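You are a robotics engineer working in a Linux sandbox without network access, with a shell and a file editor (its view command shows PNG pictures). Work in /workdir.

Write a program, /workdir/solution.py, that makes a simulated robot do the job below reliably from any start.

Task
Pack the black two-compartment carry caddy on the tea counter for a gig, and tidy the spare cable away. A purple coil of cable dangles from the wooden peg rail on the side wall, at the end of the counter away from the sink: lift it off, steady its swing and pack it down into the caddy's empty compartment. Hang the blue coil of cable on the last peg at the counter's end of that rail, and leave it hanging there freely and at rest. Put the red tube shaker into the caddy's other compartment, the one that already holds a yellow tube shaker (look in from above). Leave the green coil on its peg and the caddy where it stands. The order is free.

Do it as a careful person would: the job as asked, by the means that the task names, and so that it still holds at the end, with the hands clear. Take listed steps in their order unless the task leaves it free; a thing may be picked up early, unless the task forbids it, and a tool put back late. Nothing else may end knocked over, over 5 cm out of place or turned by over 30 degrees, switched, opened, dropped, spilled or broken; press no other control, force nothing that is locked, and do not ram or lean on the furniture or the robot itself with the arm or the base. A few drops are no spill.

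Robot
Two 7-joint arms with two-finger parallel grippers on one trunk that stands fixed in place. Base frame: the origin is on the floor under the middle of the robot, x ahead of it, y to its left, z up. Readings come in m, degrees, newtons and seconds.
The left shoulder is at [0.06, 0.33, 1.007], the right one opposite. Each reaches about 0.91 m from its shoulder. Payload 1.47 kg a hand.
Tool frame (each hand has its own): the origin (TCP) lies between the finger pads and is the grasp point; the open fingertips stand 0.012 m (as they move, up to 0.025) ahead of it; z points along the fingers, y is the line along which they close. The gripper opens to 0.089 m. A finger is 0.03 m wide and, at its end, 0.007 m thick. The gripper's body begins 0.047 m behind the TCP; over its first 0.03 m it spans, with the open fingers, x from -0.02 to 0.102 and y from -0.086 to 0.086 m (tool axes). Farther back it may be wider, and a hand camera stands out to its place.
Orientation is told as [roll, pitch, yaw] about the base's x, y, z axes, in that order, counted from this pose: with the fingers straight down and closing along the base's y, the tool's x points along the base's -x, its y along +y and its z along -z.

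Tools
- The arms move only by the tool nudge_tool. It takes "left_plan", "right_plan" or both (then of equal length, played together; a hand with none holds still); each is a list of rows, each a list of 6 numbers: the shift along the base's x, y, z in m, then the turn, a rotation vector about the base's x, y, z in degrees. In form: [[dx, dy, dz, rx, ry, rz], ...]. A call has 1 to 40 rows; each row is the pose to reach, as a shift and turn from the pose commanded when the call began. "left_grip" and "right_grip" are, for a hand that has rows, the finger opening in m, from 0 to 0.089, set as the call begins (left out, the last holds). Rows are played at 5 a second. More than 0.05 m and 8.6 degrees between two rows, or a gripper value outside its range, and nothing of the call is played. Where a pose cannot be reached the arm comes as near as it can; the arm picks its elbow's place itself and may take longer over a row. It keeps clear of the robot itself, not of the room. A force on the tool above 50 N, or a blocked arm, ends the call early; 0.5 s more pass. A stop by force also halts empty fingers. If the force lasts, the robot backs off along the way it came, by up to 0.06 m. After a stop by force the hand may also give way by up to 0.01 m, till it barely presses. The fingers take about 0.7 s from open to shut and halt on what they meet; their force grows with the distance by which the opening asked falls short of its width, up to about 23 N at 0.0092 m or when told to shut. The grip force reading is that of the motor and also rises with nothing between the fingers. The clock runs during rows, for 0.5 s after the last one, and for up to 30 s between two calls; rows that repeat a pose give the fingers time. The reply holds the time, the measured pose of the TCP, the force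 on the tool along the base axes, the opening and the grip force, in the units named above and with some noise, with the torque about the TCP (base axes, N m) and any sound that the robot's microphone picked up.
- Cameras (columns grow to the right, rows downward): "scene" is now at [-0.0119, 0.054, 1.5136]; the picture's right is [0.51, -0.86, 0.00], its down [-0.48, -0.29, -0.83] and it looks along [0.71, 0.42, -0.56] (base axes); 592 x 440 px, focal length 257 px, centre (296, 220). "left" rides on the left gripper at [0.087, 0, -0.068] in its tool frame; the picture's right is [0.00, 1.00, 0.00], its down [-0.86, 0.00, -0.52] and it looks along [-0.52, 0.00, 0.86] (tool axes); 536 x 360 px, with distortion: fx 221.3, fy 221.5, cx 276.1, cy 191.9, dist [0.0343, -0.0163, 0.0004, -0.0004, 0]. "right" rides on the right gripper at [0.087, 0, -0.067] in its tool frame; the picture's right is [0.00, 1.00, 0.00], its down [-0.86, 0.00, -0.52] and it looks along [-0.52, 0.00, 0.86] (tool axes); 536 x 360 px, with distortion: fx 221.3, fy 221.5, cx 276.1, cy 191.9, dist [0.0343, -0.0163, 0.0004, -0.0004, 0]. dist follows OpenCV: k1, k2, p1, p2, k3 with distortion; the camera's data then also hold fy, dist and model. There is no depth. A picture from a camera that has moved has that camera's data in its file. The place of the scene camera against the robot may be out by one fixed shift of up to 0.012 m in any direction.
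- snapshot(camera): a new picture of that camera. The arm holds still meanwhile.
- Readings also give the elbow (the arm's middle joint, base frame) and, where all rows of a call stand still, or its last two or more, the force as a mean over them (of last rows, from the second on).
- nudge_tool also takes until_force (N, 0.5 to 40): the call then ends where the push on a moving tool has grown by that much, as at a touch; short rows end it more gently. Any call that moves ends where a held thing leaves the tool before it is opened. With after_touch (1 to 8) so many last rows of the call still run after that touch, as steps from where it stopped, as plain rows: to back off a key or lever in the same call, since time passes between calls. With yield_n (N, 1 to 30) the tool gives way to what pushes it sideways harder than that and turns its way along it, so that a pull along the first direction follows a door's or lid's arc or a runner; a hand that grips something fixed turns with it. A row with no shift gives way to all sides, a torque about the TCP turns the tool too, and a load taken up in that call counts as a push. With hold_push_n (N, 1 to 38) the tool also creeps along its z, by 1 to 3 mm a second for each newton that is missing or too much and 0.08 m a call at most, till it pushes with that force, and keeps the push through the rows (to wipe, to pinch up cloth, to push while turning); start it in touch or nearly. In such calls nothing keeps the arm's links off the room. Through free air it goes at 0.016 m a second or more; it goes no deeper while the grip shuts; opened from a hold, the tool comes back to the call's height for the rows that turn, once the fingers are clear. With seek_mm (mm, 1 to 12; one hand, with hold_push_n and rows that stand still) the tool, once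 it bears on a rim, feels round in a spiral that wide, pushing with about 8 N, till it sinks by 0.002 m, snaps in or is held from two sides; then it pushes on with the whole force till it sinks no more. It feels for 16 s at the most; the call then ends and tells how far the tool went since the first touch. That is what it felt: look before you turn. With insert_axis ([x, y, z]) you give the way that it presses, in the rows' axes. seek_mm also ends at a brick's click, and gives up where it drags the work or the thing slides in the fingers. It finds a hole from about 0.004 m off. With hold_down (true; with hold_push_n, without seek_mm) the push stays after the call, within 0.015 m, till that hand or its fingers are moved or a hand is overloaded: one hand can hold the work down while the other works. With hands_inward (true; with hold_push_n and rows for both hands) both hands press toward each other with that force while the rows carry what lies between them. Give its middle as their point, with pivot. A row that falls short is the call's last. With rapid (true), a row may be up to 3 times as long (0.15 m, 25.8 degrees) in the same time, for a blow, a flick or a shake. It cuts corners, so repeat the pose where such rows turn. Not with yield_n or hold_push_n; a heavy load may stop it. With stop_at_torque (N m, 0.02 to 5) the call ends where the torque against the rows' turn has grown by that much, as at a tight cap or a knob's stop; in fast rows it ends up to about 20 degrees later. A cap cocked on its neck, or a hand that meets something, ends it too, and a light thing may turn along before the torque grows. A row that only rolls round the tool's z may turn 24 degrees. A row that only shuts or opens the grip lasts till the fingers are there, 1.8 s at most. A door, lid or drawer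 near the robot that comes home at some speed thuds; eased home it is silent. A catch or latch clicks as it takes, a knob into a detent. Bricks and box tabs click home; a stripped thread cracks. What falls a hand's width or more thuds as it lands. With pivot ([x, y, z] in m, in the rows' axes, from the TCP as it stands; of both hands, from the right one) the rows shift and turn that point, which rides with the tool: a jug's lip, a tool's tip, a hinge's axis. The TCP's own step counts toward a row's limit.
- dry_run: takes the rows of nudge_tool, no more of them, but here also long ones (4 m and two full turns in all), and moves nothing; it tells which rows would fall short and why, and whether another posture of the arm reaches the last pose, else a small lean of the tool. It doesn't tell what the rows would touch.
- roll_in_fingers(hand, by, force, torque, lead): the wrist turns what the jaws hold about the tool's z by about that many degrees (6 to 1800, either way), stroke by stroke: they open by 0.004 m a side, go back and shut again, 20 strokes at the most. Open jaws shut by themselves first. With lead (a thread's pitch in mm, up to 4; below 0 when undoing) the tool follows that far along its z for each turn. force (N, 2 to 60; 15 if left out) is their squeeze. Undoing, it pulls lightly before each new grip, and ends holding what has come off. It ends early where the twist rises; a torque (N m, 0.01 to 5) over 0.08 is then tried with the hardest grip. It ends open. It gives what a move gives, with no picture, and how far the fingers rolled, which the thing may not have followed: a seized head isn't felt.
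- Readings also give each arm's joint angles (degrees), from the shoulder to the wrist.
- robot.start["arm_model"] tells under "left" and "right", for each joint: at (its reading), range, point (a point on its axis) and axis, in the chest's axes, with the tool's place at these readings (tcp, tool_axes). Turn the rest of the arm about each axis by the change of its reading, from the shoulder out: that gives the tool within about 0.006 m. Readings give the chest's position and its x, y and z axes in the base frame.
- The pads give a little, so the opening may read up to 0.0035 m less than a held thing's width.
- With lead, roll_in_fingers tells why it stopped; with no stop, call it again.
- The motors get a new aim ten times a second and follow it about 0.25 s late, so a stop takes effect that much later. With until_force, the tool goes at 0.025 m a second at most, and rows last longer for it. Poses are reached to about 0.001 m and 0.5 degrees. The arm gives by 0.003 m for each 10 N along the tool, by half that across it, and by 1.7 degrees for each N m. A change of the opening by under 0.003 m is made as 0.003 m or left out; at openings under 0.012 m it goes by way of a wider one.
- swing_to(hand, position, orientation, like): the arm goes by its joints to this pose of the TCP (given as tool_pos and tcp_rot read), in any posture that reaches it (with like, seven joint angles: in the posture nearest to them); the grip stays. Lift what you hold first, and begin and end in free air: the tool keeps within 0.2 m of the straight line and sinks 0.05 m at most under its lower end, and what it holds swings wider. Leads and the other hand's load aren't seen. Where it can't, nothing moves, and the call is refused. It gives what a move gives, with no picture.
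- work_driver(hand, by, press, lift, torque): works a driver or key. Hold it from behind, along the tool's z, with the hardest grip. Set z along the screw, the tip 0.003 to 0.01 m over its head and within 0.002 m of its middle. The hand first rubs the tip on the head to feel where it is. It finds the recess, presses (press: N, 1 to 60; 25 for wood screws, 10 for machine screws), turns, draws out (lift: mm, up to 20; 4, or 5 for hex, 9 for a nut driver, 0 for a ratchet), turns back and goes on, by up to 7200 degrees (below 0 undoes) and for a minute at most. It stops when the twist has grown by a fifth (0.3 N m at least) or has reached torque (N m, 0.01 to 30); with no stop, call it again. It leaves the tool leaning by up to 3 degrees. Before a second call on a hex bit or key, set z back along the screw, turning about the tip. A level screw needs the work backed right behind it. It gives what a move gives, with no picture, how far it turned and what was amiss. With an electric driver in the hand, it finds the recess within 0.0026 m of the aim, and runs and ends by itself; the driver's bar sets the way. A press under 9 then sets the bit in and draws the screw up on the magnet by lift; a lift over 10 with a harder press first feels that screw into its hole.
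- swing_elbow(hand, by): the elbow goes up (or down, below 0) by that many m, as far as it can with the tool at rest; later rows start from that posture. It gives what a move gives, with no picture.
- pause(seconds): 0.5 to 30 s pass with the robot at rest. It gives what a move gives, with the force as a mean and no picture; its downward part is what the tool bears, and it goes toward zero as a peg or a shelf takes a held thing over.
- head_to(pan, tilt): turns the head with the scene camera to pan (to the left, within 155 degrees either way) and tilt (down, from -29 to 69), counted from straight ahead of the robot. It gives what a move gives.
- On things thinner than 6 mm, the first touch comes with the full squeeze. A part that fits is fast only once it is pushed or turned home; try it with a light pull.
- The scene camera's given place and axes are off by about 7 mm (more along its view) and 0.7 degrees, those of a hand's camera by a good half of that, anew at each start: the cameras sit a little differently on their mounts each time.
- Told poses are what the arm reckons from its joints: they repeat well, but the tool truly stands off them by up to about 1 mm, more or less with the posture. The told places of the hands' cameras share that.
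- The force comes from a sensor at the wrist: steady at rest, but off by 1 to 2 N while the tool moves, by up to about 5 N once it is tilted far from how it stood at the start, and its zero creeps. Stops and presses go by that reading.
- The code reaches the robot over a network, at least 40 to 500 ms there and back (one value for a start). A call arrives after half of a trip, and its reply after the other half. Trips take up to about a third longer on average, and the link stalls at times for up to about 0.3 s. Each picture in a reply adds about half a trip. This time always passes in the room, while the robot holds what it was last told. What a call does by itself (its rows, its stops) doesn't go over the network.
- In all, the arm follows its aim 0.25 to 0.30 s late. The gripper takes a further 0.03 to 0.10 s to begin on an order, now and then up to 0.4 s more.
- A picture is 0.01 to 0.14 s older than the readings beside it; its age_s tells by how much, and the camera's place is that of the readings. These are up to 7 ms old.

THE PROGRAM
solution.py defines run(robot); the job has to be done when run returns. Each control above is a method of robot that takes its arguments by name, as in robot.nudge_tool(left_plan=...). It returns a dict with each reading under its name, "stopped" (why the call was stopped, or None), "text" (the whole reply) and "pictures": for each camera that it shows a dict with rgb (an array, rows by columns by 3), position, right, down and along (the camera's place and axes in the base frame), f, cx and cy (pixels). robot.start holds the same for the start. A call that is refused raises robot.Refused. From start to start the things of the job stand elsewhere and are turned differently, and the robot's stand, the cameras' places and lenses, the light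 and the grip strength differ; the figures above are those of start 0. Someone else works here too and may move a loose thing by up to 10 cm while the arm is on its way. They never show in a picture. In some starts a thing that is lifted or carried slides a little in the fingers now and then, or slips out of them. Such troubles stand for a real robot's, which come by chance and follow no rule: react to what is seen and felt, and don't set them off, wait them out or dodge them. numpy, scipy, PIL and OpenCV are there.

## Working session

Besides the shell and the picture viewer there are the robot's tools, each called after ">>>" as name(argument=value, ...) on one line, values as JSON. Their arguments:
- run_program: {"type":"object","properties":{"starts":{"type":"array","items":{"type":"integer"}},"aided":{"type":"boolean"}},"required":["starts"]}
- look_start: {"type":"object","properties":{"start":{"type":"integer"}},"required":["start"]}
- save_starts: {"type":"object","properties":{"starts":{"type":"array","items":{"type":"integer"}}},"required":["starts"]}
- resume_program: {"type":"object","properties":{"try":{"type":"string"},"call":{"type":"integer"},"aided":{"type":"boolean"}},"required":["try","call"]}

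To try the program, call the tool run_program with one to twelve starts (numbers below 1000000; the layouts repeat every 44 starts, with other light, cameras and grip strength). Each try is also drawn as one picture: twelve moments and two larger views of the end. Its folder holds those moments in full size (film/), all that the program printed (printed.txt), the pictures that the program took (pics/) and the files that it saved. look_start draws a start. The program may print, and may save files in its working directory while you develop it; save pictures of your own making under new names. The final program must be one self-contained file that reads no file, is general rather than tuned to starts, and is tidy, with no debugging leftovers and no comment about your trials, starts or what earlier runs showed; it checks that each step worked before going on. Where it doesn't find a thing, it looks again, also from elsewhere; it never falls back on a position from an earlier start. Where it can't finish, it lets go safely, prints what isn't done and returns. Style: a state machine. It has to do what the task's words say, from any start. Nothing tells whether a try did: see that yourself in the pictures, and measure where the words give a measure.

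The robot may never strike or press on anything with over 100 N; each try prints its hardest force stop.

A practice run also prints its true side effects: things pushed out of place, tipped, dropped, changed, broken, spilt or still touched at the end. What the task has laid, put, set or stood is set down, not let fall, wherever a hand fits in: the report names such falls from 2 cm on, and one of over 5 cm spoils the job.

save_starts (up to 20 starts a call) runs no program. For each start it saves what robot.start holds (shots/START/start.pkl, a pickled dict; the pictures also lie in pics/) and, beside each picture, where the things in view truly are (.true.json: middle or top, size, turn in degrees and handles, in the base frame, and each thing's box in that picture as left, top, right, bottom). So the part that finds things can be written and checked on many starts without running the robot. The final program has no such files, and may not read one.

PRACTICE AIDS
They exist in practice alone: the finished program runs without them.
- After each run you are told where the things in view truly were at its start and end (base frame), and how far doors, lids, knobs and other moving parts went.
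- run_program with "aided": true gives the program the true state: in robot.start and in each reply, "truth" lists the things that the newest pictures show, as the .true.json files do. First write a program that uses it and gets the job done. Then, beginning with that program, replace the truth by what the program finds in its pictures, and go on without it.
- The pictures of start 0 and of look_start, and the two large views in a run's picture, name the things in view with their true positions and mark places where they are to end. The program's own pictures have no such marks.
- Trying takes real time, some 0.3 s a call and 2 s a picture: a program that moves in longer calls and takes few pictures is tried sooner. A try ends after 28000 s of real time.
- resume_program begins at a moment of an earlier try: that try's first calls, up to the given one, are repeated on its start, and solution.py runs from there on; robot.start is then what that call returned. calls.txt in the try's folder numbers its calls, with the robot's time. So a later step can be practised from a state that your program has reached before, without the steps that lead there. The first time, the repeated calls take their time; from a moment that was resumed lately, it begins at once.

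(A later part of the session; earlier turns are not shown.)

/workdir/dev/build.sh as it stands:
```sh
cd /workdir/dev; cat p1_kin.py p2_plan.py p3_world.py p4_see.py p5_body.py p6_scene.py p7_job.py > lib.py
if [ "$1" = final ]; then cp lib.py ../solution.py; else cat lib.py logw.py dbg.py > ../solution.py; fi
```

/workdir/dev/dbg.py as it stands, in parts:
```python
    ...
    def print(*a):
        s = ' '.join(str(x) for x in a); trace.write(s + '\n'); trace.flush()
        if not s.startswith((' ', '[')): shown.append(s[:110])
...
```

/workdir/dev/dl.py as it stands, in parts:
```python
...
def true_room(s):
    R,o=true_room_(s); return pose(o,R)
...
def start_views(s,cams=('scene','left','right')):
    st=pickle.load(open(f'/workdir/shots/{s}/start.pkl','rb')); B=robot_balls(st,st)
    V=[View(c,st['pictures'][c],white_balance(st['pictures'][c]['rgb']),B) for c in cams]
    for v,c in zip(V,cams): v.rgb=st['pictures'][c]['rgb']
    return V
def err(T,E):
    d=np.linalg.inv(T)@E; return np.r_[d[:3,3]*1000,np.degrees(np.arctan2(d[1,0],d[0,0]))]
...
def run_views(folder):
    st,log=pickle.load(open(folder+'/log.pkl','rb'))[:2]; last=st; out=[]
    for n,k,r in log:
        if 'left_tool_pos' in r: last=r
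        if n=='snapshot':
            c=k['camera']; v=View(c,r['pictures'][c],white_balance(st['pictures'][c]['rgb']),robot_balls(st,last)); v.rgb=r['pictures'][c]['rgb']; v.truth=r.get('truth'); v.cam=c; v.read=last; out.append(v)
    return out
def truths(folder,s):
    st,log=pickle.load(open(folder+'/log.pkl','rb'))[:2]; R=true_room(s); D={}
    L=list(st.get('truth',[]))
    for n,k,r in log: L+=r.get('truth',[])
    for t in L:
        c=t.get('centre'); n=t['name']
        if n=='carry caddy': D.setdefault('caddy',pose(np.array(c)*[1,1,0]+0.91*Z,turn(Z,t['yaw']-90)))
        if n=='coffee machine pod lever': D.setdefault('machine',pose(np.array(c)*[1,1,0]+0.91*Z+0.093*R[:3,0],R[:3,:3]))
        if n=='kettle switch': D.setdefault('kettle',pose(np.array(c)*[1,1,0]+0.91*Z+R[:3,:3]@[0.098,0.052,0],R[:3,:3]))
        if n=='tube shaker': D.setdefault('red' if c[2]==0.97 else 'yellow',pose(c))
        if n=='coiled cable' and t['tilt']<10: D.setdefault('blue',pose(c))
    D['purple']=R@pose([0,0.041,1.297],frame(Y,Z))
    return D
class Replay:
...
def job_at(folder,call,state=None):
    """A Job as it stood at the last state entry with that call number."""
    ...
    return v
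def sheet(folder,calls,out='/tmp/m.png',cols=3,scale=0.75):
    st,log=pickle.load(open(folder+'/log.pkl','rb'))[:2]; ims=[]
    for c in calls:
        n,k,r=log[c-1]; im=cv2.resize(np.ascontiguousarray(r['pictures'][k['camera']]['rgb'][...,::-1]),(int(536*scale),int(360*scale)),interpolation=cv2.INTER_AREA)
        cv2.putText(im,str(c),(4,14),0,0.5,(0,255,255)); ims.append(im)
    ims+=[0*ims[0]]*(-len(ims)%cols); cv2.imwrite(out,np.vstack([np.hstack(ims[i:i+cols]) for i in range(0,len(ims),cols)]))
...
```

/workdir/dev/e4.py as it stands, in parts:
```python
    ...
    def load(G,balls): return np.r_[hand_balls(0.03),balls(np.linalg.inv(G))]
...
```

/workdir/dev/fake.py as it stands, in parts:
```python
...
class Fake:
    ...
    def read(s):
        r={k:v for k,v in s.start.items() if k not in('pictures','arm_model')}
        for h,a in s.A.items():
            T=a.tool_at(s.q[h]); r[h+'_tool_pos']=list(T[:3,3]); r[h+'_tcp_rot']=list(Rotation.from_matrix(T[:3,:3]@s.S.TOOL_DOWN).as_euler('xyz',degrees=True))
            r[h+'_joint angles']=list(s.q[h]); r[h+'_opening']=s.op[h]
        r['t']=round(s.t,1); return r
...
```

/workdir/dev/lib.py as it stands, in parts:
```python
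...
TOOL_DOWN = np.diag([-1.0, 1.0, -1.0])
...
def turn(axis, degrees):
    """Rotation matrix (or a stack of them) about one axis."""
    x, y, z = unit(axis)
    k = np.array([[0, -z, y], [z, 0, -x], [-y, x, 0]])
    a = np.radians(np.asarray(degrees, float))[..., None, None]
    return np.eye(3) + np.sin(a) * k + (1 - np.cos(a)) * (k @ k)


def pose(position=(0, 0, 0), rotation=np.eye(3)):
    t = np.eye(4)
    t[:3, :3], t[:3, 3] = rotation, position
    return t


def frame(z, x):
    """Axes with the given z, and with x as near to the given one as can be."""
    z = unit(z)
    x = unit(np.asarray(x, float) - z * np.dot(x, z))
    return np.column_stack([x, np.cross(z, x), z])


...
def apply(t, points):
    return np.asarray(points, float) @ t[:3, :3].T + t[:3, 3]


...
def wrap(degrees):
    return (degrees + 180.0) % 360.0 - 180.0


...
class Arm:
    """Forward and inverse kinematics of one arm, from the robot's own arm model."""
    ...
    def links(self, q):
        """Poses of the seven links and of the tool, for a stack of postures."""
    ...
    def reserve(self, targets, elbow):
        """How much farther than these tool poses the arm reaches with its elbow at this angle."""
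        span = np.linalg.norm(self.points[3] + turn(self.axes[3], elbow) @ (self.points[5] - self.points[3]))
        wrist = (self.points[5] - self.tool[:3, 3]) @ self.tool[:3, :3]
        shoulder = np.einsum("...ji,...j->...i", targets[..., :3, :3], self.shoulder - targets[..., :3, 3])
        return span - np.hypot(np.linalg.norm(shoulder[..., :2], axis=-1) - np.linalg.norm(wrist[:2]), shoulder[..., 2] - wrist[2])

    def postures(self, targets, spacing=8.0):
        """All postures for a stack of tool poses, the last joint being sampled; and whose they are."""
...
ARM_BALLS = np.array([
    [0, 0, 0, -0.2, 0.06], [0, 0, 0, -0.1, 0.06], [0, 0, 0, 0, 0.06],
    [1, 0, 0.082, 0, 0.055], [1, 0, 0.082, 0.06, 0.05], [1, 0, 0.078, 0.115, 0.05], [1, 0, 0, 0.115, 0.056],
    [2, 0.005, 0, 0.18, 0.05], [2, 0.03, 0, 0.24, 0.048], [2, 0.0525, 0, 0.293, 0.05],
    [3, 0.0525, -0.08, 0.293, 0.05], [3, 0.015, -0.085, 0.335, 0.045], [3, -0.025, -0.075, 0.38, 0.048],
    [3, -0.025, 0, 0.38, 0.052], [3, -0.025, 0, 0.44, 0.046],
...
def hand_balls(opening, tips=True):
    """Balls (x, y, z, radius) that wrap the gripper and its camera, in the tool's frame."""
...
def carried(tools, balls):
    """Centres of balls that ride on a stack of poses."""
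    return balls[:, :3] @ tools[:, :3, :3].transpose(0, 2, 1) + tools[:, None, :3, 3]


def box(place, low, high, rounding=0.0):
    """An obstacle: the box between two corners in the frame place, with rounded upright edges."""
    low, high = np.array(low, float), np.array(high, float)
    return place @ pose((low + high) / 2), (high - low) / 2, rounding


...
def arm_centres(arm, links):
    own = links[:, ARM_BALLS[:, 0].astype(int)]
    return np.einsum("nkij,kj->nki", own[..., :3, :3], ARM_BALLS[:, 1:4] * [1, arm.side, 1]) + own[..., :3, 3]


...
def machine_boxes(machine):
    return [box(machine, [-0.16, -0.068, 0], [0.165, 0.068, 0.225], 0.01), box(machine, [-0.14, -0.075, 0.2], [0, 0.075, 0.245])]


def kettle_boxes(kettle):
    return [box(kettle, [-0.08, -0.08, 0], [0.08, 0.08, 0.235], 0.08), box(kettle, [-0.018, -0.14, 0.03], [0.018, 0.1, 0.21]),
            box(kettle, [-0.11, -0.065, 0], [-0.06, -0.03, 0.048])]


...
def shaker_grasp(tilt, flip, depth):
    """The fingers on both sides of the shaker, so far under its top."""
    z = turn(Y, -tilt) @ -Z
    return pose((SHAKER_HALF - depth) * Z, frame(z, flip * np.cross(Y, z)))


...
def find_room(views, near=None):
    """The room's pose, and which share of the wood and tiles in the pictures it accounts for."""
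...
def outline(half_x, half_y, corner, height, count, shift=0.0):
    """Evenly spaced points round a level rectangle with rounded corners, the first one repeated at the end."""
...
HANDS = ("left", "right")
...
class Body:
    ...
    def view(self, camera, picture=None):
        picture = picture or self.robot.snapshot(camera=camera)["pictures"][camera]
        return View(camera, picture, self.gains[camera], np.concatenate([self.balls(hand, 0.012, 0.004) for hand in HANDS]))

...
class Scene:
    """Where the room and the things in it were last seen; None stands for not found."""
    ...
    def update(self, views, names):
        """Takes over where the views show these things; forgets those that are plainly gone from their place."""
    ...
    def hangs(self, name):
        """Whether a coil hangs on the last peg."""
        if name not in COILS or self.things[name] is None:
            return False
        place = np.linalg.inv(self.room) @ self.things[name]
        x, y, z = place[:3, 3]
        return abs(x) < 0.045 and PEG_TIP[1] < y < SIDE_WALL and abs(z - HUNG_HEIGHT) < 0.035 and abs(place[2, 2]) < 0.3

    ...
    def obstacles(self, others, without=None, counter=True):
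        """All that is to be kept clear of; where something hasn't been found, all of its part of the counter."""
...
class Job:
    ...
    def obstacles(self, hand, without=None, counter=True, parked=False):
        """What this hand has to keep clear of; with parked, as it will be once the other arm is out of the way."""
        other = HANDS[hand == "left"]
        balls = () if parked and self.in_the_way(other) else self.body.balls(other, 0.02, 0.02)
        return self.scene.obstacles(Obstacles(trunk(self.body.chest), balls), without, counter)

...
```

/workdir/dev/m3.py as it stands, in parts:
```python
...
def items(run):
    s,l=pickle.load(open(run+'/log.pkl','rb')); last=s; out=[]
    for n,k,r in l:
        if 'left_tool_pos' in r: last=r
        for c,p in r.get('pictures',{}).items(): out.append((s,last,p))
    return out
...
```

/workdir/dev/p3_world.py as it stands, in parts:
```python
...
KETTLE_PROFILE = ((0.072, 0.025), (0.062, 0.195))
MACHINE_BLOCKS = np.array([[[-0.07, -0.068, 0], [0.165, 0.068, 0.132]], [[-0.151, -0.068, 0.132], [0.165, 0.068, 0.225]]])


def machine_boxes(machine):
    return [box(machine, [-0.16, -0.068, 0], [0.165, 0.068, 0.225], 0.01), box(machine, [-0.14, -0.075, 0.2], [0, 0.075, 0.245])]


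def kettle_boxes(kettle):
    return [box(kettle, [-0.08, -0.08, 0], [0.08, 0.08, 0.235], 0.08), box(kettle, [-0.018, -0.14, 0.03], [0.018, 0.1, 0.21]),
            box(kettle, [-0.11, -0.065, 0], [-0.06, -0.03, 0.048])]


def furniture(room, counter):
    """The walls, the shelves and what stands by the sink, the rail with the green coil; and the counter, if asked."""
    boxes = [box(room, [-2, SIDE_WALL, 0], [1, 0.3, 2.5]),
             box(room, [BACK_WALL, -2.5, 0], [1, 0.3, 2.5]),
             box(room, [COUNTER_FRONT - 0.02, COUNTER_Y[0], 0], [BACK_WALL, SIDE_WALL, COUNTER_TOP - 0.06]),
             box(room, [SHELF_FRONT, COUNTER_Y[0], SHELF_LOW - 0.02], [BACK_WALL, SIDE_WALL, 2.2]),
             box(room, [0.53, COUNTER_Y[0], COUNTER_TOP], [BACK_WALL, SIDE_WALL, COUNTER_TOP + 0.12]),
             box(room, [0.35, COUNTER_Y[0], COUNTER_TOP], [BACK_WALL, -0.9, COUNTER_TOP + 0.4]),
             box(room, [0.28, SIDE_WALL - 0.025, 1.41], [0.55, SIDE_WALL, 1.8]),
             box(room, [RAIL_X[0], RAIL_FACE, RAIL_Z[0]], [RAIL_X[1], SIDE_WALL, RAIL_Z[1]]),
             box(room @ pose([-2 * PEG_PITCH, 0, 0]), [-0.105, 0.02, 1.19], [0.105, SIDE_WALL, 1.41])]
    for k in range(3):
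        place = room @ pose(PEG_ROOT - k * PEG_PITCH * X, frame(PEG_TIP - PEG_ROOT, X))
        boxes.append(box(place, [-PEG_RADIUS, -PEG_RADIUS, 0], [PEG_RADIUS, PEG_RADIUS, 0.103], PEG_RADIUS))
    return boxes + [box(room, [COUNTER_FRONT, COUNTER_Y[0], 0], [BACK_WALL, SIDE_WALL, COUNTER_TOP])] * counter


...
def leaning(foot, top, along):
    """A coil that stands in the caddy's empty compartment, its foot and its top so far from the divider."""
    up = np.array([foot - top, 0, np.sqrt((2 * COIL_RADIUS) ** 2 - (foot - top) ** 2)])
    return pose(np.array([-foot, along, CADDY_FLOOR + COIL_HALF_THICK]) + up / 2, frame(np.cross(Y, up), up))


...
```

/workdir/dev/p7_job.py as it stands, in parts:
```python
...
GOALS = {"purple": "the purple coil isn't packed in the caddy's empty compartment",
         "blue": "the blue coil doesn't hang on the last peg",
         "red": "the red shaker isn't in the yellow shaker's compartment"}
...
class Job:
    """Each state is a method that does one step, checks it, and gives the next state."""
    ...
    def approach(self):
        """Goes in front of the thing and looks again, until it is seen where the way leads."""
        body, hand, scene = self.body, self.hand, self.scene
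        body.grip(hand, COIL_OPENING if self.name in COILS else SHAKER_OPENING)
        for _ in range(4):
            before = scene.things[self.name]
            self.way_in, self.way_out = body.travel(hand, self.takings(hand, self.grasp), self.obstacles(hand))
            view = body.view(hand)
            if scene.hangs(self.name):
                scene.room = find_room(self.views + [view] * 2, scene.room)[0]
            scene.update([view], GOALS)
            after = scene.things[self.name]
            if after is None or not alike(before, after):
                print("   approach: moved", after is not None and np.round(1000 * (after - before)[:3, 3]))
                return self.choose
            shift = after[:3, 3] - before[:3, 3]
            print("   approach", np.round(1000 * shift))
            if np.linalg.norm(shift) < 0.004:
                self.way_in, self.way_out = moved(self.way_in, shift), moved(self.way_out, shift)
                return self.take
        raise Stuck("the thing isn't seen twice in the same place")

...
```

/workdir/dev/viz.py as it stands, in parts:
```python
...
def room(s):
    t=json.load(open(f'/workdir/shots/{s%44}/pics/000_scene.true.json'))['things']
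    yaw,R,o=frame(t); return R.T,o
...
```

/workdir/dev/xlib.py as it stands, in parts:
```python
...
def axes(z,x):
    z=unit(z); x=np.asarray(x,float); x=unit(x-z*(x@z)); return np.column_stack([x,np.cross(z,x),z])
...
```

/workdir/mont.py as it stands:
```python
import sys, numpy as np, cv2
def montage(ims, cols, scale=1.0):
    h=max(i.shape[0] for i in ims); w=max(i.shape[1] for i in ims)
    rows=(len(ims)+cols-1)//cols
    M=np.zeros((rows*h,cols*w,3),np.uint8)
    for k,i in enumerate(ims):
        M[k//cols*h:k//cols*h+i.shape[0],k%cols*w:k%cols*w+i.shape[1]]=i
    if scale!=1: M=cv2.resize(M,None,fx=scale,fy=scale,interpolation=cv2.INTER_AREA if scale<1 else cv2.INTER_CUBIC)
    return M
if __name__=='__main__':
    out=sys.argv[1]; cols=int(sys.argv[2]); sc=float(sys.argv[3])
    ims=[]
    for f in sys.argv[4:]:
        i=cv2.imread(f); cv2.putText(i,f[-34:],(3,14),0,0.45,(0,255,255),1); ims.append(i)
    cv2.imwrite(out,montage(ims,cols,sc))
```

```bash
cd /workdir/dev; cat > r8.py <<'E'
from dl import *
import glob
rows=[]
for f in sorted(sum([glob.glob('../runs/'+a+'*') for a in sys.argv[1:]],[])):
    try: st,log,states=pickle.load(open(f+'/log.pkl','rb'))
    except: continue
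    for j,s in enumerate(states):
        if s[0]=='take' and s[2]=='blue':
            h=s[3]; end=next((x[1] for x in states[j:] if x[0] in('release','choose','finish')),len(log)); last=None; out=[]; ang=None; w=[]
            for i in range(s[1],end):
                n,k,r=log[i]
                if h+'_opening' in r:
                    last=r
                    if k.get(h+'_grip')==0: z1=r[h+'_tool_pos'][2]; fz=r[h+'_ft_force'][2]
                    if r[h+'_opening']<0.04: w.append(r[h+'_opening'])
                elif 'truth' in r and k['camera']==h:
                    T=pose(last[h+'_tool_pos'],Rotation.from_euler('xyz',last[h+'_tcp_rot'],degrees=True).as_matrix()@TOOL_DOWN)
                    c=[t for t in r['truth'] if t['name']=='coiled cable' and np.linalg.norm(t['centre']-T[:3,3])<0.13]
                    if c:
                        c=c[0]
                        if ang is None:
                            d=T[:3,3]-c['centre']; ang=wrap(np.degrees(np.arctan2(d[1],d[0]))-c['yaw']); z0=T[2,3]; rad=np.hypot(*d[:2])
                        else: out.append('%s g%s'%(np.round(1000*apply(np.linalg.inv(T),c['centre'])).astype(int).tolist(),np.round(-T[2,:3],1).tolist()))
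            if ang is not None and w: rows.append((ang,'%-12s ang %4.0f r %.3f tilt %2.0f z %.4f %.4f f %.1f w %.1f..%.1f %s'%(f[8:],ang,rad,np.degrees(np.arccos(abs(s[4][2,2]))),z0,z1,fz,1000*w[0],1000*w[-1],' '.join(out[:1]+out[1:][-1:]))))
for a,r in sorted(rows): print(r)
E
python3 r8.py 011 012 013 014; python3 -c "
import pickle
st=pickle.load(open('/workdir/runs/014_start56/log.pkl','rb'))[0]
for t in st['truth']: print(t)"
```

```text
014_start75  ang  -82 r 0.084 tilt  0 z 0.9356 0.9365 f 0.2 w 25.7..22.8 [-5, -82, 15] g[-0.0, 0.0, 1.0] [-2, -81, 13] g[0.9, -0.2, 0.3]
011_start0   ang  -62 r 0.084 tilt  0 z 0.9363 0.9369 f 0.8 w 24.8..22.8 [6, -81, 16] g[-0.0, 0.0, 1.0] [6, -80, 25] g[-1.0, -0.3, 0.0]
014_start61  ang  -23 r 0.079 tilt  0 z 0.9363 0.9368 f 0.5 w 22.8..22.8 [6, -80, 15] g[-0.0, -0.0, 1.0] [6, -81, 17] g[-1.0, -0.0, -0.0]
013_start3   ang  -22 r 0.080 tilt  0 z 0.9363 0.9364 f 1.1 w 22.8..22.8 [5, -80, 15] g[0.0, 0.0, 1.0] [5, -79, 14] g[-1.0, 0.0, 0.0]
012_start3   ang  -22 r 0.080 tilt  0 z 0.9364 0.9365 f 0.2 w 22.8..22.8 [5, -80, 14] g[-0.0, -0.0, 1.0] [4, -80, 18] g[-1.0, -0.0, -0.0]
013_start10  ang  -19 r 0.086 tilt  0 z 0.9360 0.9368 f 3.0 w 22.7..22.7 [3, -81, 16] g[0.0, -0.0, 1.0] [2, -81, 16] g[1.0, 0.0, 0.1]
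013_start2   ang  -18 r 0.086 tilt  0 z 0.9362 0.9367 f 2.2 w 22.9..22.9 [0, -81, 15] g[0.0, -0.0, 1.0] [1, -81, 15] g[0.9, -0.5, 0.1]
014_start55  ang  -12 r 0.082 tilt  0 z 0.9364 0.9367 f 0.9 w 23.2..23.2 [-7, -80, 15] g[-0.0, 0.0, 1.0] [-8, -81, 16] g[1.0, -0.3, 0.0]
014_start56  ang   27 r 0.092 tilt  0 z 0.9365 0.9388 f 2.8 w 25.2..0.0 [-6, -82, 17] g[0.0, 0.0, 1.0]
012_start1   ang   32 r 0.083 tilt  0 z 0.9355 0.9357 f 0.2 w 28.0..27.7 [1, 83, 14] g[-0.0, 0.0, 1.0] [2, 84, 16] g[-1.0, -0.0, 0.0]
014_start51  ang   32 r 0.086 tilt  0 z 0.9371 0.9377 f 1.2 w 27.6..22.7 [-2, -82, 16] g[0.0, -0.0, 1.0] [-8, -81, 18] g[-1.0, -0.0, -0.2]
013_start1   ang   33 r 0.082 tilt  0 z 0.9362 0.9365 f 0.5 w 28.3..28.0 [2, 83, 15] g[0.0, -0.0, 1.0] [1, 84, 15] g[-1.0, 0.0, -0.0]
014_start79  ang   48 r 0.086 tilt  0 z 0.9360 0.9372 f 3.5 w 22.7..22.7 [7, -79, 15] g[0.0, 0.0, 1.0] [8, -81, 19] g[1.0, 0.3, 0.0]
014_start48  ang   81 r 0.080 tilt  0 z 0.9358 0.9361 f 0.4 w 25.1..22.4 [6, -81, 15] g[-0.0, 0.0, 1.0] [7, -80, 16] g[1.0, -0.3, -0.0]
014_start57  ang  143 r 0.082 tilt  0 z 0.9358 0.9353 f 0.3 w 28.1..28.1 [-1, -83, 15] g[0.0, -0.0, 1.0] [-1, -83, 14] g[1.0, 0.0, 0.0]
014_start50  ang  147 r 0.084 tilt  0 z 0.9364 0.9369 f 0.4 w 28.1..28.1 [2, -82, 16] g[0.0, 0.0, 1.0] [3, -83, 17] g[-1.0, -0.3, 0.0]
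013_start40  ang  154 r 0.083 tilt  0 z 0.9363 0.9367 f 0.1 w 24.8..24.8 [6, -81, 14] g[-0.0, 0.0, 1.0] [7, -81, 15] g[-1.0, -0.3, 0.0]
014_start52  ang  161 r 0.077 tilt  0 z 0.9357 0.9363 f 0.7 w 22.7..22.7 [2, -81, 15] g[0.0, -0.0, 1.0] [0, -81, 16] g[0.7, -0.7, 0.0]
014_start52  ang  164 r 0.077 tilt  0 z 0.9361 0.9366 f 0.8 w 22.7..22.7 [-3, -81, 14] g[0.0, 0.0, 1.0] [-4, -81, 17] g[0.0, 0.0, 1.0]
012_start0   ang  166 r 0.084 tilt  0 z 0.9359 0.9360 f 0.7 w 22.8..22.4 [-6, -81, 15] g[-0.0, 0.0, 1.0] [-5, -81, 14] g[-0.9, -0.5, -0.0]
013_start0   ang  166 r 0.083 tilt  0 z 0.9362 0.9370 f 4.7 w 22.8..22.8 [-6, -81, 16] g[0.0, 0.0, 1.0] [-6, -81, 21] g[-0.9, -0.5, 0.0]
014_start72  ang  173 r 0.087 tilt  0 z 0.9366 0.9380 f 2.9 w 26.4..26.4 [-5, -82, 17] g[-0.0, 0.0, 1.0] [-4, -82, 17] g[1.0, 0.0, 0.0]
{'name': 'coiled cable', 'centre': [0.42, 0.496, 1.297], 'size': [0.205, 0.201, 0.032], 'yaw': 0.0, 'tilt': 89, 'foot_top_z': [1.169, 1.425]}
{'name': 'coiled cable', 'centre': [0.666, 0.373, 0.921], 'size': [0.205, 0.201, 0.032], 'yaw': -166.0, 'tilt': 0, 'foot_top_z': [0.905, 0.938]}
{'name': 'tube shaker', 'centre': [0.83, 0.001, 0.97], 'size': [0.048, 0.048, 0.12], 'yaw': 94.0, 'tilt': 0, 'foot_top_z': [0.91, 1.03]}
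```

```bash
cd /workdir/dev; cat > f1.py <<'E'
from dl import *
import glob
def last_job(f,state='plan',name=None,k=0):
    st,log,states=pickle.load(open(f+'/log.pkl','rb'))
    s=[s for s in states if s[0]==state and name in (None,s[2])][k]
    return job_at(f,s[1],state)[0]
def sample_red(J,hand,n=4000,opening=0.066,seed=0):
    rng=np.random.default_rng(seed); th=J.scene.things['red']; arm=J.body.arms[hand]
    P=np.c_[rng.uniform(0,360,n),rng.uniform(0,100,n),rng.choice([1,-1],n),rng.uniform(-0.002,0.06,n),rng.uniform(0,0.012,n)]
    tools=np.array([th@pose(rotation=turn(Z,s))@shaker_grasp(t,f,d)@pose(-b*Z) for s,t,f,d,b in P])
    ob=J.obstacles(hand,'red',True,True); hb=hand_balls(opening)
    gap=ob.gap(carried(tools,hb),hb[:,3]); ok=(gap>-0.005)&(arm.reserve(tools,5)>0)
    P,tools,gap=P[ok],tools[ok],gap[ok]
    if not len(P): return []
    q,own=arm.postures(tools,6.0)
    if not len(q): return []
    L=arm.links(q); ag=ob.gap(arm_centres(arm,L)[:,3:],ARM_BALLS[3:,4])
    return [(min(gap[o],a),gap[o],a,qq[3],P[o]) for qq,o,a in zip(q,own,ag)]
if __name__=='__main__':
  for f in sys.argv[1:]:
    J=last_job('../runs/'+f,'plan','red'); R=np.linalg.inv(J.scene.room)
    print(f,{k:apply(R,v[:3,3])[:2] for k,v in dict(caddy=J.scene.caddy,mach=J.scene.machine,ket=J.scene.kettle,red=J.scene.things['red']).items() if v is not None},[apply(R,J.body.arms[h].shoulder)[:2] for h in HANDS])
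    for h in HANDS:
        r=sample_red(J,h,12000)
        for lim in (10,20,33,45):
            c=sorted([x for x in r if x[3]>lim],key=lambda x:-x[0])
            if c: print('  ',h,'elbow>',lim,'hand %.3f arm %.3f elbow %.0f'%c[0][1:4],c[0][4])
E
python3 f1.py 014_start48 014_start49 014_start56 014_start72; python3 -c "
from dl import *
st=pickle.load(open('/workdir/shots/0/start.pkl','rb')); a=Arm('left',st['arm_model']['left'],pose(st['chest position']))
print(a.limits,a.points,a.tool)
for e in (0,5,10,15,20,25,33,45): print(e,np.linalg.norm(a.points[3]+turn(a.axes[3],e)@(a.points[5]-a.points[3])))
"
```

```text
014_start48 {'caddy': array([ 0.242, -0.438]), 'mach': array([ 0.535, -0.32 ]), 'ket': array([ 0.552, -0.06 ]), 'red': array([0.423, 0.046])} [array([-0.611, -0.176]), array([-0.144, -0.643])]
   right elbow> 10 hand 0.004 arm 0.005 elbow 53 [65.761 93.548 -1.     0.033  0.011]
   right elbow> 20 hand 0.004 arm 0.005 elbow 53 [65.761 93.548 -1.     0.033  0.011]
   right elbow> 33 hand 0.004 arm 0.005 elbow 53 [65.761 93.548 -1.     0.033  0.011]
   right elbow> 45 hand 0.004 arm 0.005 elbow 53 [65.761 93.548 -1.     0.033  0.011]
014_start49 {'caddy': array([ 0.225, -0.533]), 'mach': array([ 0.544, -0.315]), 'ket': array([ 0.549, -0.074]), 'red': array([ 0.44 , -0.204])} [array([-0.359, -0.123]), array([-0.362, -0.783])]
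   left elbow> 10 hand 0.012 arm 0.021 elbow 70 [307.057  85.377  -1.      0.041   0.011]
   left elbow> 20 hand 0.012 arm 0.021 elbow 70 [307.057  85.377  -1.      0.041   0.011]
   left elbow> 33 hand 0.012 arm 0.021 elbow 70 [307.057  85.377  -1.      0.041   0.011]
   left elbow> 45 hand 0.012 arm 0.021 elbow 70 [307.057  85.377  -1.      0.041   0.011]
014_start56 {'caddy': array([ 0.21 , -0.492]), 'mach': array([ 0.498, -0.373]), 'ket': array([ 0.51 , -0.118]), 'red': array([ 0.436, -0.462])} [array([-0.368, -0.154]), array([-0.358, -0.814])]
014_start72 {'caddy': array([ 0.218, -0.514]), 'mach': array([ 0.511, -0.39 ]), 'ket': array([ 0.532, -0.141]), 'red': array([ 0.403, -0.281])} [array([-0.606, -0.171]), array([-0.145, -0.643])]
   right elbow> 10 hand 0.012 arm 0.030 elbow 44 [302.709  88.203  -1.      0.01    0.009]
   right elbow> 20 hand 0.012 arm 0.030 elbow 44 [302.709  88.203  -1.      0.01    0.009]
   right elbow> 33 hand 0.012 arm 0.030 elbow 44 [302.709  88.203  -1.      0.01    0.009]
   right elbow> 45 hand 0.012 arm 0.070 elbow 45 [302.709  88.203  -1.      0.01    0.009]
[[-175.  175.]
 [-116.  118.]
 [-175.  175.]
 [  -3.  181.]
 [-175.  175.]
 [ -95.  178.]
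 [-175.  175.]] [[-0.    -0.     0.   ]
 [ 0.     0.     0.   ]
 [-0.    -0.     0.293]
 [ 0.053  0.     0.293]
 [-0.025  0.     0.636]
 [-0.025  0.     0.636]
 [-0.101  0.     0.733]] [[-1.     0.     0.    -0.101]
 [-0.    -1.     0.     0.   ]
 [ 0.     0.     1.     0.882]
 [ 0.     0.     0.     1.   ]]
0 0.6359966807708226
5 0.6409767782316687
10 0.6447454320893986
15 0.6472953167728444
20 0.6486214777724891
25 0.6487213389390316
33 0.6463308210740284
45 0.636889619938214
```

```bash
cd /workdir/dev; python3 - <<'E'
from dl import *
ims=[]
for s in (48,49,56,72):
    f=f'../runs/014_start{s}'; st,log,states=pickle.load(open(f+'/log.pkl','rb'))
    c=[i for i,(n,k,r) in enumerate(log) if n=='snapshot' and k['camera']!='scene'][:2]
    for i in c:
        im=np.ascontiguousarray(log[i][2]['pictures'][log[i][1]['camera']]['rgb'][...,::-1]); im=(255*(im/255)**0.7).astype(np.uint8); cv2.putText(im,f'{s} {i+1}',(4,14),0,0.5,(0,255,255)); ims.append(im)
cv2.imwrite('/tmp/m.png',np.vstack([np.hstack(ims[i:i+2]) for i in range(0,8,2)]))
E
```

```text
(no output)
```

View /tmp/m.png

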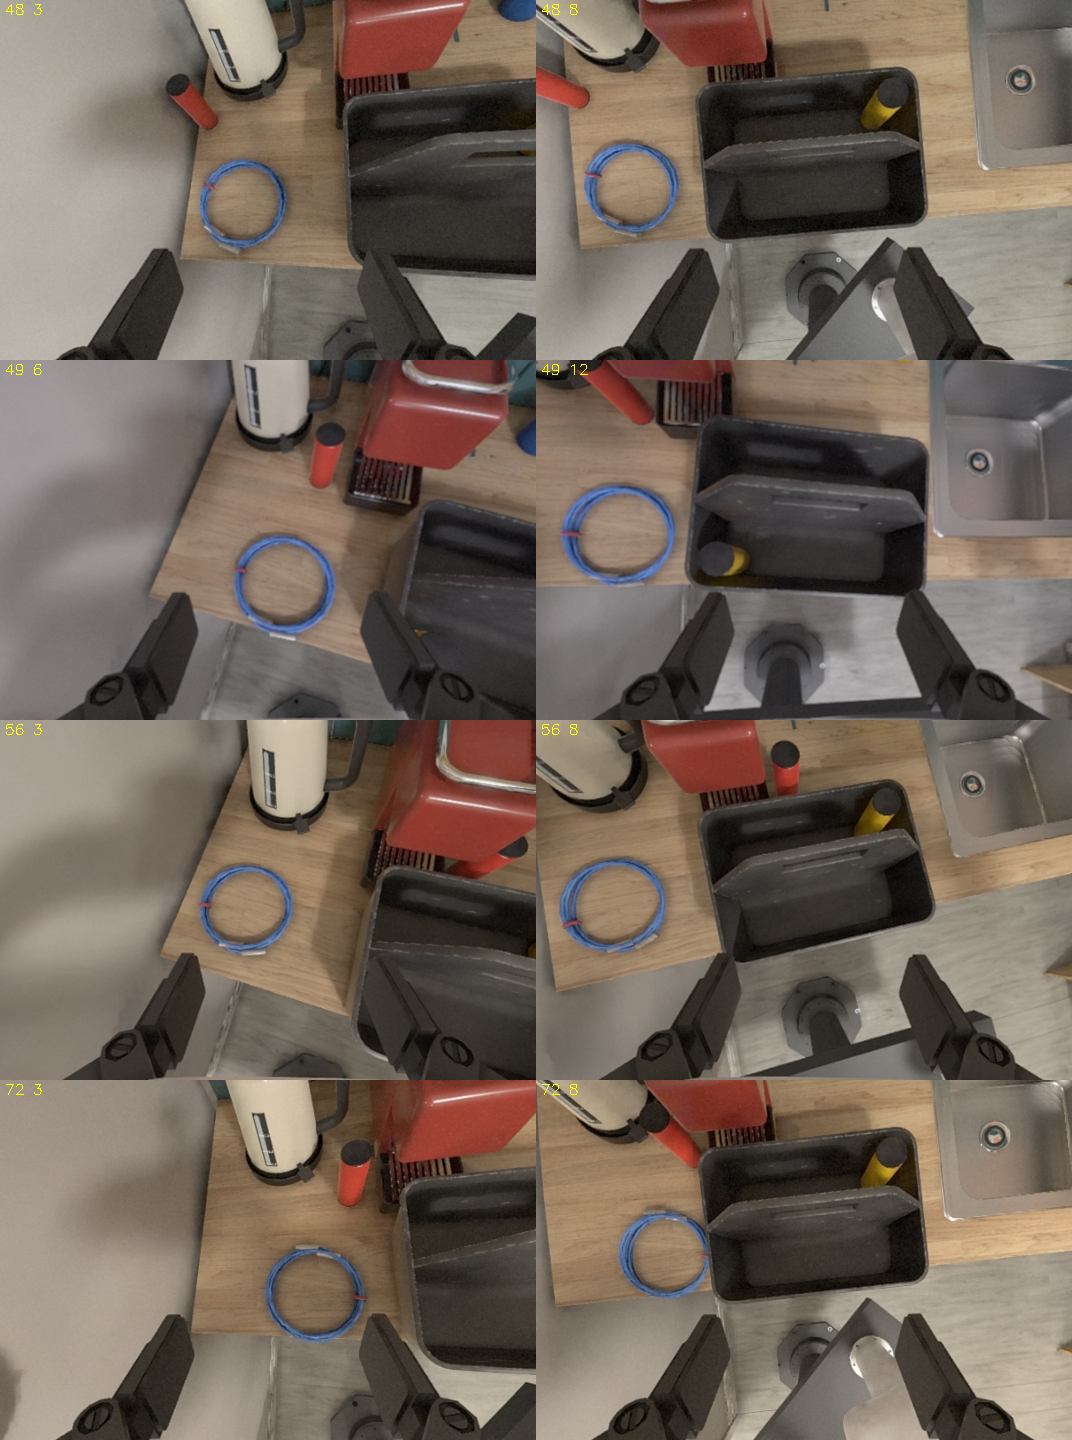

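```bash
cd /workdir/dev; cat > r9.py <<'E'
from dl import *
import glob
for f in sorted(sum([glob.glob('../runs/'+a+'*') for a in sys.argv[1:]],[])):
    st,log,states=pickle.load(open(f+'/log.pkl','rb')); s=int(f.split('start')[1])%44
    R=true_room(s); D=truths(f,s); out=[]; last=None
    for x in states:
        if x[5] and (last is None or not np.allclose(last,x[5]['room'])):
            last=x[5]['room']; out.append(np.round(err(R,last)[[0,1,3]],1).tolist())
    sc=[x for x in states if x[0]=='choose'][0][5]
    g=lambda k,v:'-' if v is None or k not in D else np.round(1000*(R[:3,:3].T@(v[:3,3]-D[k][:3,3]))[:2]).astype(int).tolist()
    print(f[8:],[[round(a),round(b),c] for a,b,c in out[1:]],' '.join(f'{k[0]}{g(k,sc[k])}' for k in('caddy','machine','kettle','yellow')),'r',g('red',sc['things']['red']))
E
python3 r9.py 013 014
```

```text
013_start0 [[0, 6, -0.5], [4, 6, -0.7]] c[4, 1] m[0, 1] k[-12, -2] y[5, 0] r [5, 6]
013_start1 [[-1, -5, 0.5], [0, 4, 0.3]] c[5, 0] m[-1, 1] k[10, 6] y[20, -1] r [8, 6]
013_start10 [[-7, 1, 0.3], [2, 17, -0.7]] c[2, 8] m[-6, 15] k[-10, 2] y[11, 7] r [0, 2]
013_start2 [[0, 0, 0.1], [6, 14, -0.5]] c[3, 3] m[-2, 8] k[-6, 3] y[5, -1] r [3, 0]
013_start3 [[-7, -4, 0.3], [3, 2, -0.4]] c[-4, 2] m[-8, 5] k[1, 5] y[5, -2] r [-2, 1]
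013_start40 [[0, 4, -0.0], [3, 10, -0.2]] c[0, 4] m[-7, 7] k[-19, -3] y[9, 2] r [1, 4]
014_start48 [[-6, 2, 0.4], [0, -4, -0.0]] c[-3, 4] m[-4, 2] k[-9, 7] y[0, 4] r [-4, 12]
014_start49 [[-2, -1, 0.3]] c[1, 0] m[-6, 11] k[-23, -2] y[10, 2] r [0, 4]
014_start50 [[-5, 6, -0.1], [0, 13, -0.6]] c[-5, 4] m[-9, 1] k[-9, 5] y[3, 2] r [-5, 2]
014_start51 [[-3, 1, 0.4], [2, 6, -0.1]] c[2, 2] m[-2, 6] k[1, 9] y[10, 1] r [4, 6]
014_start52 [[-7, 3, 0.3], [1, 17, -0.2]] c[1, 9] m[-7, 11] k[-9, 5] y[2, 9] r [-1, 10]
014_start55 [[-6, 6, 0.3], [-6, 8, 0.3]] c[12, 4] m[4, 4] k[-8, 7] y[17, 4] r [12, 7]
014_start56 [[1, 3, -0.2], [11, 23, -0.9]] c[0, -3] m[-5, -9] k[-10, -9] y[2, -8] r [-1, -9]
014_start57 [[2, 2, -0.4], [6, 5, -0.9]] c[5, 1] m[6, -1] k[8, 1] y[7, -2] r [14, 4]
014_start61 [[0, -2, 0.2], [2, -2, 0.1]] c[7, 3] m[5, 2] k[0, 5] y[9, -2] r [5, 5]
014_start72 [[-10, -8, 1.0], [-6, -2, 0.6]] c[4, 3] m[0, 9] k[-2, 3] y[7, 0] r [4, 0]
014_start75 [[-4, 4, -0.0], [6, 5, -0.7]] c[-7, 2] m[-4, -3] k[-5, -4] y[-5, 2] r [-4, 2]
014_start79 [[-8, 3, -0.0], [-5, 5, -0.3]] c[2, -1] m[4, 0] k[-4, 4] y[12, 0] r [-1, 5]
```

```bash
cd /workdir/dev; python3 - <<'E'
from dl import *
import glob
seen={}
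for f in sorted(glob.glob('../runs/01[34]*')):
    st,log,_=pickle.load(open(f+'/log.pkl','rb')); s=int(f.split('start')[1])%44; R=np.linalg.inv(true_room(s))
    if s!=31: continue
    for t in st['truth']+[t for n,k,r in log for t in r.get('truth',[])]:
        if t['name'] not in seen and ('kettle' in t['name'] or 'coffee' in t['name'] or 'mug' in t['name']):
            seen[t['name']]=1; print(t['name'],apply(R,t['centre']),{k:v for k,v in t.items() if k not in('name','centre')})
def wire(im,v,boxes,col,sc):
    for place,half,r in boxes:
        for z in (-half[2],half[2]):
            P=apply(place,outline(half[0],half[1],max(r,1e-4),z,40)); c=(P-v.position)@v.axes.T
            if (c[:,2]>0.03).all(): cv2.polylines(im,[np.int32(sc*(c[:,:2]/c[:,2:]*[v.lens[0,0],v.lens[1,1]]+v.lens[:2,2]))],True,col,1)
ims=[]
for f,c in (('014_start75',None),('014_start49',None)):
    f='../runs/'+f; st,log,states=pickle.load(open(f+'/log.pkl','rb')); s=int(f.split('start')[1])%44; D=truths(f,s)
    V=[v for v in run_views(f) if v.cam!='scene']
    def q(v):
        c=(apply(D['machine'],[-0.1,0.1,0.1])-v.position)@v.axes.T; return np.linalg.norm(c)+0.4*np.hypot(*c[:2])/max(c[2],1e-3)
    for v in sorted(V,key=q)[:2]:
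        im=cv2.undistort(v.rgb,v.lens,np.array([0.0343,-0.0163,0,0,0]))[...,::-1]; im=cv2.resize((255*(im/255)**0.7).astype(np.uint8),None,fx=1.3,fy=1.3,interpolation=cv2.INTER_CUBIC)
        wire(im,v,machine_boxes(D['machine']),(0,255,0),1.3); wire(im,v,kettle_boxes(D['kettle']),(255,0,255),1.3); ims.append(im)
cv2.imwrite('/tmp/m.png',np.vstack([np.hstack(ims[i:i+2]) for i in range(0,4,2)]))
E
```

```text
coffee machine pod lever [ 0.415 -0.277  1.145] {'handles': [[0.128, -0.743, 1.147]], 'moves': 'turns', 'axis': [1.0, 0.0, 0.0], 'pivot': [0.128, -0.863, 1.141], 'now': -0.0, 'shut_open': [0.0, 95.0]}
coffee machine brew button [ 0.528 -0.277  1.137] {'handles': [[0.128, -0.898, 1.139]], 'moves': 'slides', 'axis': [0.0, 0.0, -1.0], 'now': -0.0, 'shut_open': [0.0, 0.002]}
coffee machine [ 0.508 -0.277  1.022] {'size': [0.13, 0.33, 0.225], 'yaw': 180.0, 'tilt': 0, 'foot_top_z': [0.91, 1.135]}
kettle lid [ 0.529 -0.022  1.125] {'handles': [[0.399, -0.898, 1.148]], 'moves': 'turns', 'axis': [0.0, -1.0, 0.0], 'pivot': [0.324, -0.898, 1.125], 'now': -0.0, 'shut_open': [0.0, 82.0]}
kettle switch [ 0.431 -0.074  0.948] {'handles': [[0.328, -0.797, 0.952]], 'moves': 'turns', 'axis': [-0.87, -0.5, 0.0], 'pivot': [0.35, -0.835, 0.948], 'now': -0.0, 'shut_open': [0.0, 14.0]}
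kettle [ 0.528 -0.05   1.024] {'size': [0.219, 0.156, 0.196], 'yaw': 180.0, 'tilt': 0, 'foot_top_z': [0.926, 1.122], 'handles': [[0.261, -0.898, 1.039]]}
mug [ 0.62  -0.285  1.467] {'size': [0.116, 0.078, 0.095], 'yaw': -155.0, 'tilt': 0, 'foot_top_z': [1.42, 1.515], 'handles': [[0.071, -1.013, 1.475]]}
kettle base [ 0.528 -0.019  0.921] {'size': [0.179, 0.179, 0.023], 'yaw': 180.0, 'tilt': 0, 'foot_top_z': [0.91, 0.933]}
```

View /tmp/m.png

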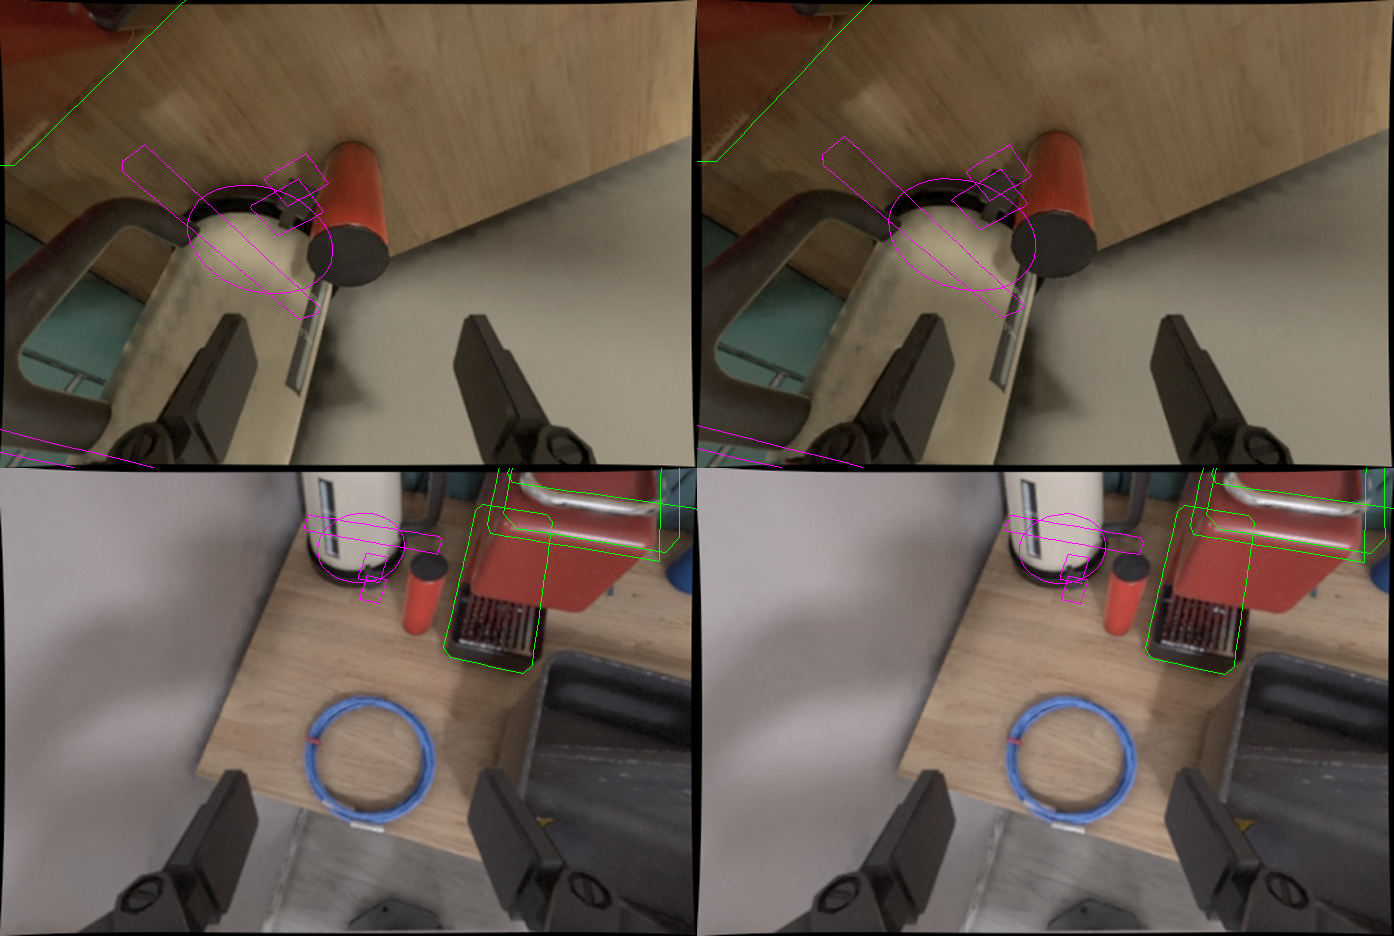

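```bash
cd /workdir/dev; python3 - <<'E'
import re
s=open('p3_world.py').read()
a=s.index("def machine_boxes"); b=s.index("def furniture")
s=s[:a]+'''def machine_boxes(machine):
    """Body, head, drip tray, spout and pod lever."""
    return ([box(machine, *corners, 0.012) for corners in MACHINE_BLOCKS]
            + [box(machine, [-0.165, -0.062, 0], [0, 0.062, 0.045], 0.01), box(machine, [-0.135, -0.025, 0.1], [0, 0.025, 0.14]),
               box(machine, [-0.14, -0.07, 0.215], [0, 0.07, 0.245], 0.02)])


def kettle_boxes(kettle):
    """Base, lower and upper body, handle and spout, and the switch."""
    return ([box(kettle, [-r, -r, 0], [r, r, top], r) for r, top in ((0.09, 0.025), (0.079, 0.1), (0.072, 0.235))]
            + [box(kettle, [-0.016, -0.142, 0.03], [0.016, 0.09, 0.21]), box(kettle, [-0.11, -0.065, 0], [-0.06, -0.03, 0.048])])


'''+s[b:]
s=s.replace("MACHINE_BLOCKS = np.array([[[-0.07, -0.068, 0], [0.165, 0.068, 0.132]], [[-0.151, -0.068, 0.132], [0.165, 0.068, 0.225]]])","MACHINE_BLOCKS = np.array([[[-0.07, -0.068, 0], [0.165, 0.068, 0.132]], [[-0.151, -0.068, 0.132], [0.165, 0.068, 0.225]]])")
open('p3_world.py','w').write(s)
s=open('p7_job.py').read()
s=s.replace('''            view = body.view(hand)
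            if scene.hangs(self.name):
                scene.room = find_room(self.views + [view] * 2, scene.room)[0]
            scene.update([view], GOALS)
''','''            scene.update([body.view(hand)], GOALS)
''')
open('p7_job.py','w').write(s)
E
sh build.sh
cat >> dl.py <<'E'
def true_job(s,folder=None,caddy=None):
    """A Job on layout s with the true scene (from a run's truth if there is one)."""
    import glob
    fs=[folder] if folder else [f for f in sorted(glob.glob('../runs/0[1-9]*')) if int(f.split('start')[1])%44==s and glob.glob(f+'/log.pkl')]
    st=pickle.load(open(f'/workdir/shots/{s}/start.pkl','rb')); r=Replay(); r.start=st; J=Job(r); R=true_room(s); D={}
    for f in fs:
        for k,v in truths(f,s).items(): D.setdefault(k,v)
    if not D:
        L=[t for p in glob.glob(f'/workdir/shots/{s}/pics/*.true.json') for t in (lambda x:x if isinstance(x,list) else x['things'])(json.load(open(p)))]
        D=truth_poses(L,R)
    if 'caddy' not in D: return None
    if 'yellow' not in D: D['yellow']=D['caddy']@pose([0,0,0]); D['yellow'][:3,3]+=R[:3,:3]@[0.084,-0.134,0.064]
    if apply(np.linalg.inv(D['caddy']),D['yellow'][:3,3])[0]<0: D['caddy']=D['caddy']@pose(rotation=turn(Z,180))
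    D.setdefault('machine',pose(D['caddy'][:3,3]+R[:3,:3]@[0.296,0.12,0],R[:3,:3])); D.setdefault('kettle',pose(D['machine'][:3,3]+R[:3,:3]@[0.02,0.258,0],R[:3,:3]))
    sc=J.scene=Scene(R); sc.caddy,sc.machine,sc.kettle,sc.yellow=(D[k] for k in('caddy','machine','kettle','yellow')); sc.things={k:D[k] for k in GOALS}
    sc.things['blue']=sc.things['blue']@pose(rotation=turn(X,180)); J.hand=None
    return J
E
python3 - <<'E'
s=open('/workdir/dev/dl.py').read()
s=s.replace('''    for n,k,r in log: L+=r.get('truth',[])
    for t in L:''','''    for n,k,r in log: L+=r.get('truth',[])
    return truth_poses(L,R)
def truth_poses(L,R):
    D={}
    for t in L:''')
s=s.replace("if n=='kettle switch':","if n=='kettle base': D['kettle']=pose(np.array(c)*[1,1,0]+0.91*Z,R[:3,:3])\n        if n=='kettle lid': D.setdefault('kettle',pose(np.array(c)*[1,1,0]+0.91*Z,R[:3,:3]))\n        if n=='kettle switch_':")
open('/workdir/dev/dl.py','w').write(s)
E
head -c 300 ../shots/16/pics/*scene*.true.json; echo
cat > f2.py <<'E'
from f1 import *
def packed_scene(J):
    J.scene.things['purple']=J.scene.caddy@leaning(0.083,0.02,0); J.scene.things['blue']=J.scene.room@pose([0,0.03,1.3],frame(Y,Z))
if __name__=='__main__':
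  for s in map(int,sys.argv[1:]):
    J=true_job(s); packed_scene(J); R=np.linalg.inv(J.scene.room)
    print(s,{k:apply(R,v[:3,3])[:2] for k,v in dict(caddy=J.scene.caddy,mach=J.scene.machine,ket=J.scene.kettle,red=J.scene.things['red']).items()})
    for h in HANDS:
        r=sample_red(J,h,40000)
        c=sorted([x for x in r if x[3]>30],key=lambda x:-x[0]); done=[]
        for x in c:
            if all(abs(x[4][1]-y[1])>12 or abs(x[4][4]-y[4])>0.006 for y in done) and len(done)<4: done.append(x[4]); print('  ',h,'hand %.3f arm %.3f elbow %.0f'%x[1:4],x[4])
E
python3 f2.py 4 5 12 28
```

```text
{"time_s": 0.0, "things": [{"name": "coiled cable", "centre": [0.648, 0.054, 1.297], "size": [0.205, 0.201, 0.032], "yaw": -45.0, "tilt": 89, "foot_top_z": [1.169, 1.425], "box": [148, 98, 219, 183]}, {"name": "caddy", "top": [0.425, -0.388, 0.914], "size": [0.316, 0.099], "yaw": 45.0}, {"name": "co
4 {'caddy': array([ 0.245, -0.445]), 'mach': array([ 0.539, -0.326]), 'ket': array([ 0.559, -0.067]), 'red': array([0.426, 0.03 ])}
   right hand 0.019 arm 0.022 elbow 49 [16.628 88.783 -1.     0.007  0.012]
   right hand 0.015 arm 0.016 elbow 49 [13.598 73.087  1.     0.017  0.012]
   right hand 0.014 arm 0.020 elbow 49 [17.169 91.216 -1.     0.017  0.006]
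   right hand 0.014 arm 0.016 elbow 39 [15.142 55.591 -1.     0.012  0.011]
5 {'caddy': array([ 0.225, -0.532]), 'mach': array([ 0.549, -0.325]), 'ket': array([ 0.57, -0.07]), 'red': array([ 0.439, -0.207])}
   left hand 0.038 arm 0.069 elbow 54 [307.108  54.685   1.      0.036   0.01 ]
   left hand 0.036 arm 0.049 elbow 70 [310.239  72.363  -1.      0.037   0.012]
   left hand 0.035 arm 0.056 elbow 69 [311.017  71.573  -1.      0.032   0.005]
   left hand 0.033 arm 0.080 elbow 53 [308.479  53.143   1.      0.036   0.002]
12 {'caddy': array([ 0.213, -0.469]), 'mach': array([ 0.508, -0.349]), 'ket': array([ 0.528, -0.091]), 'red': array([ 0.41 , -0.454])}
   left hand -0.003 arm -0.016 elbow 45 [14.887 54.774 -1.     0.023  0.006]
   left hand -0.004 arm -0.027 elbow 48 [21.052 67.647  1.     0.013  0.008]
   right hand 0.009 arm 0.014 elbow 46 [51.696 48.508 -1.     0.008  0.011]
   right hand 0.006 arm 0.007 elbow 44 [57.475 51.075 -1.     0.009  0.004]
   right hand 0.006 arm 0.007 elbow 48 [68.678 68.224  1.    -0.     0.011]
   right hand 0.005 arm 0.009 elbow 43 [66.792 64.295  1.     0.001  0.003]
28 {'caddy': array([ 0.213, -0.515]), 'mach': array([ 0.509, -0.396]), 'ket': array([ 0.528, -0.141]), 'red': array([ 0.396, -0.279])}
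   right hand 0.039 arm 0.078 elbow 53 [260.736  42.504   1.      0.042   0.012]
   right hand 0.037 arm 0.070 elbow 52 [260.242  54.067   1.      0.033   0.004]
   right hand 0.037 arm 0.068 elbow 63 [266.653  54.685   1.      0.04    0.011]
   right hand 0.036 arm 0.070 elbow 46 [256.337  35.376   1.      0.038   0.004]
```

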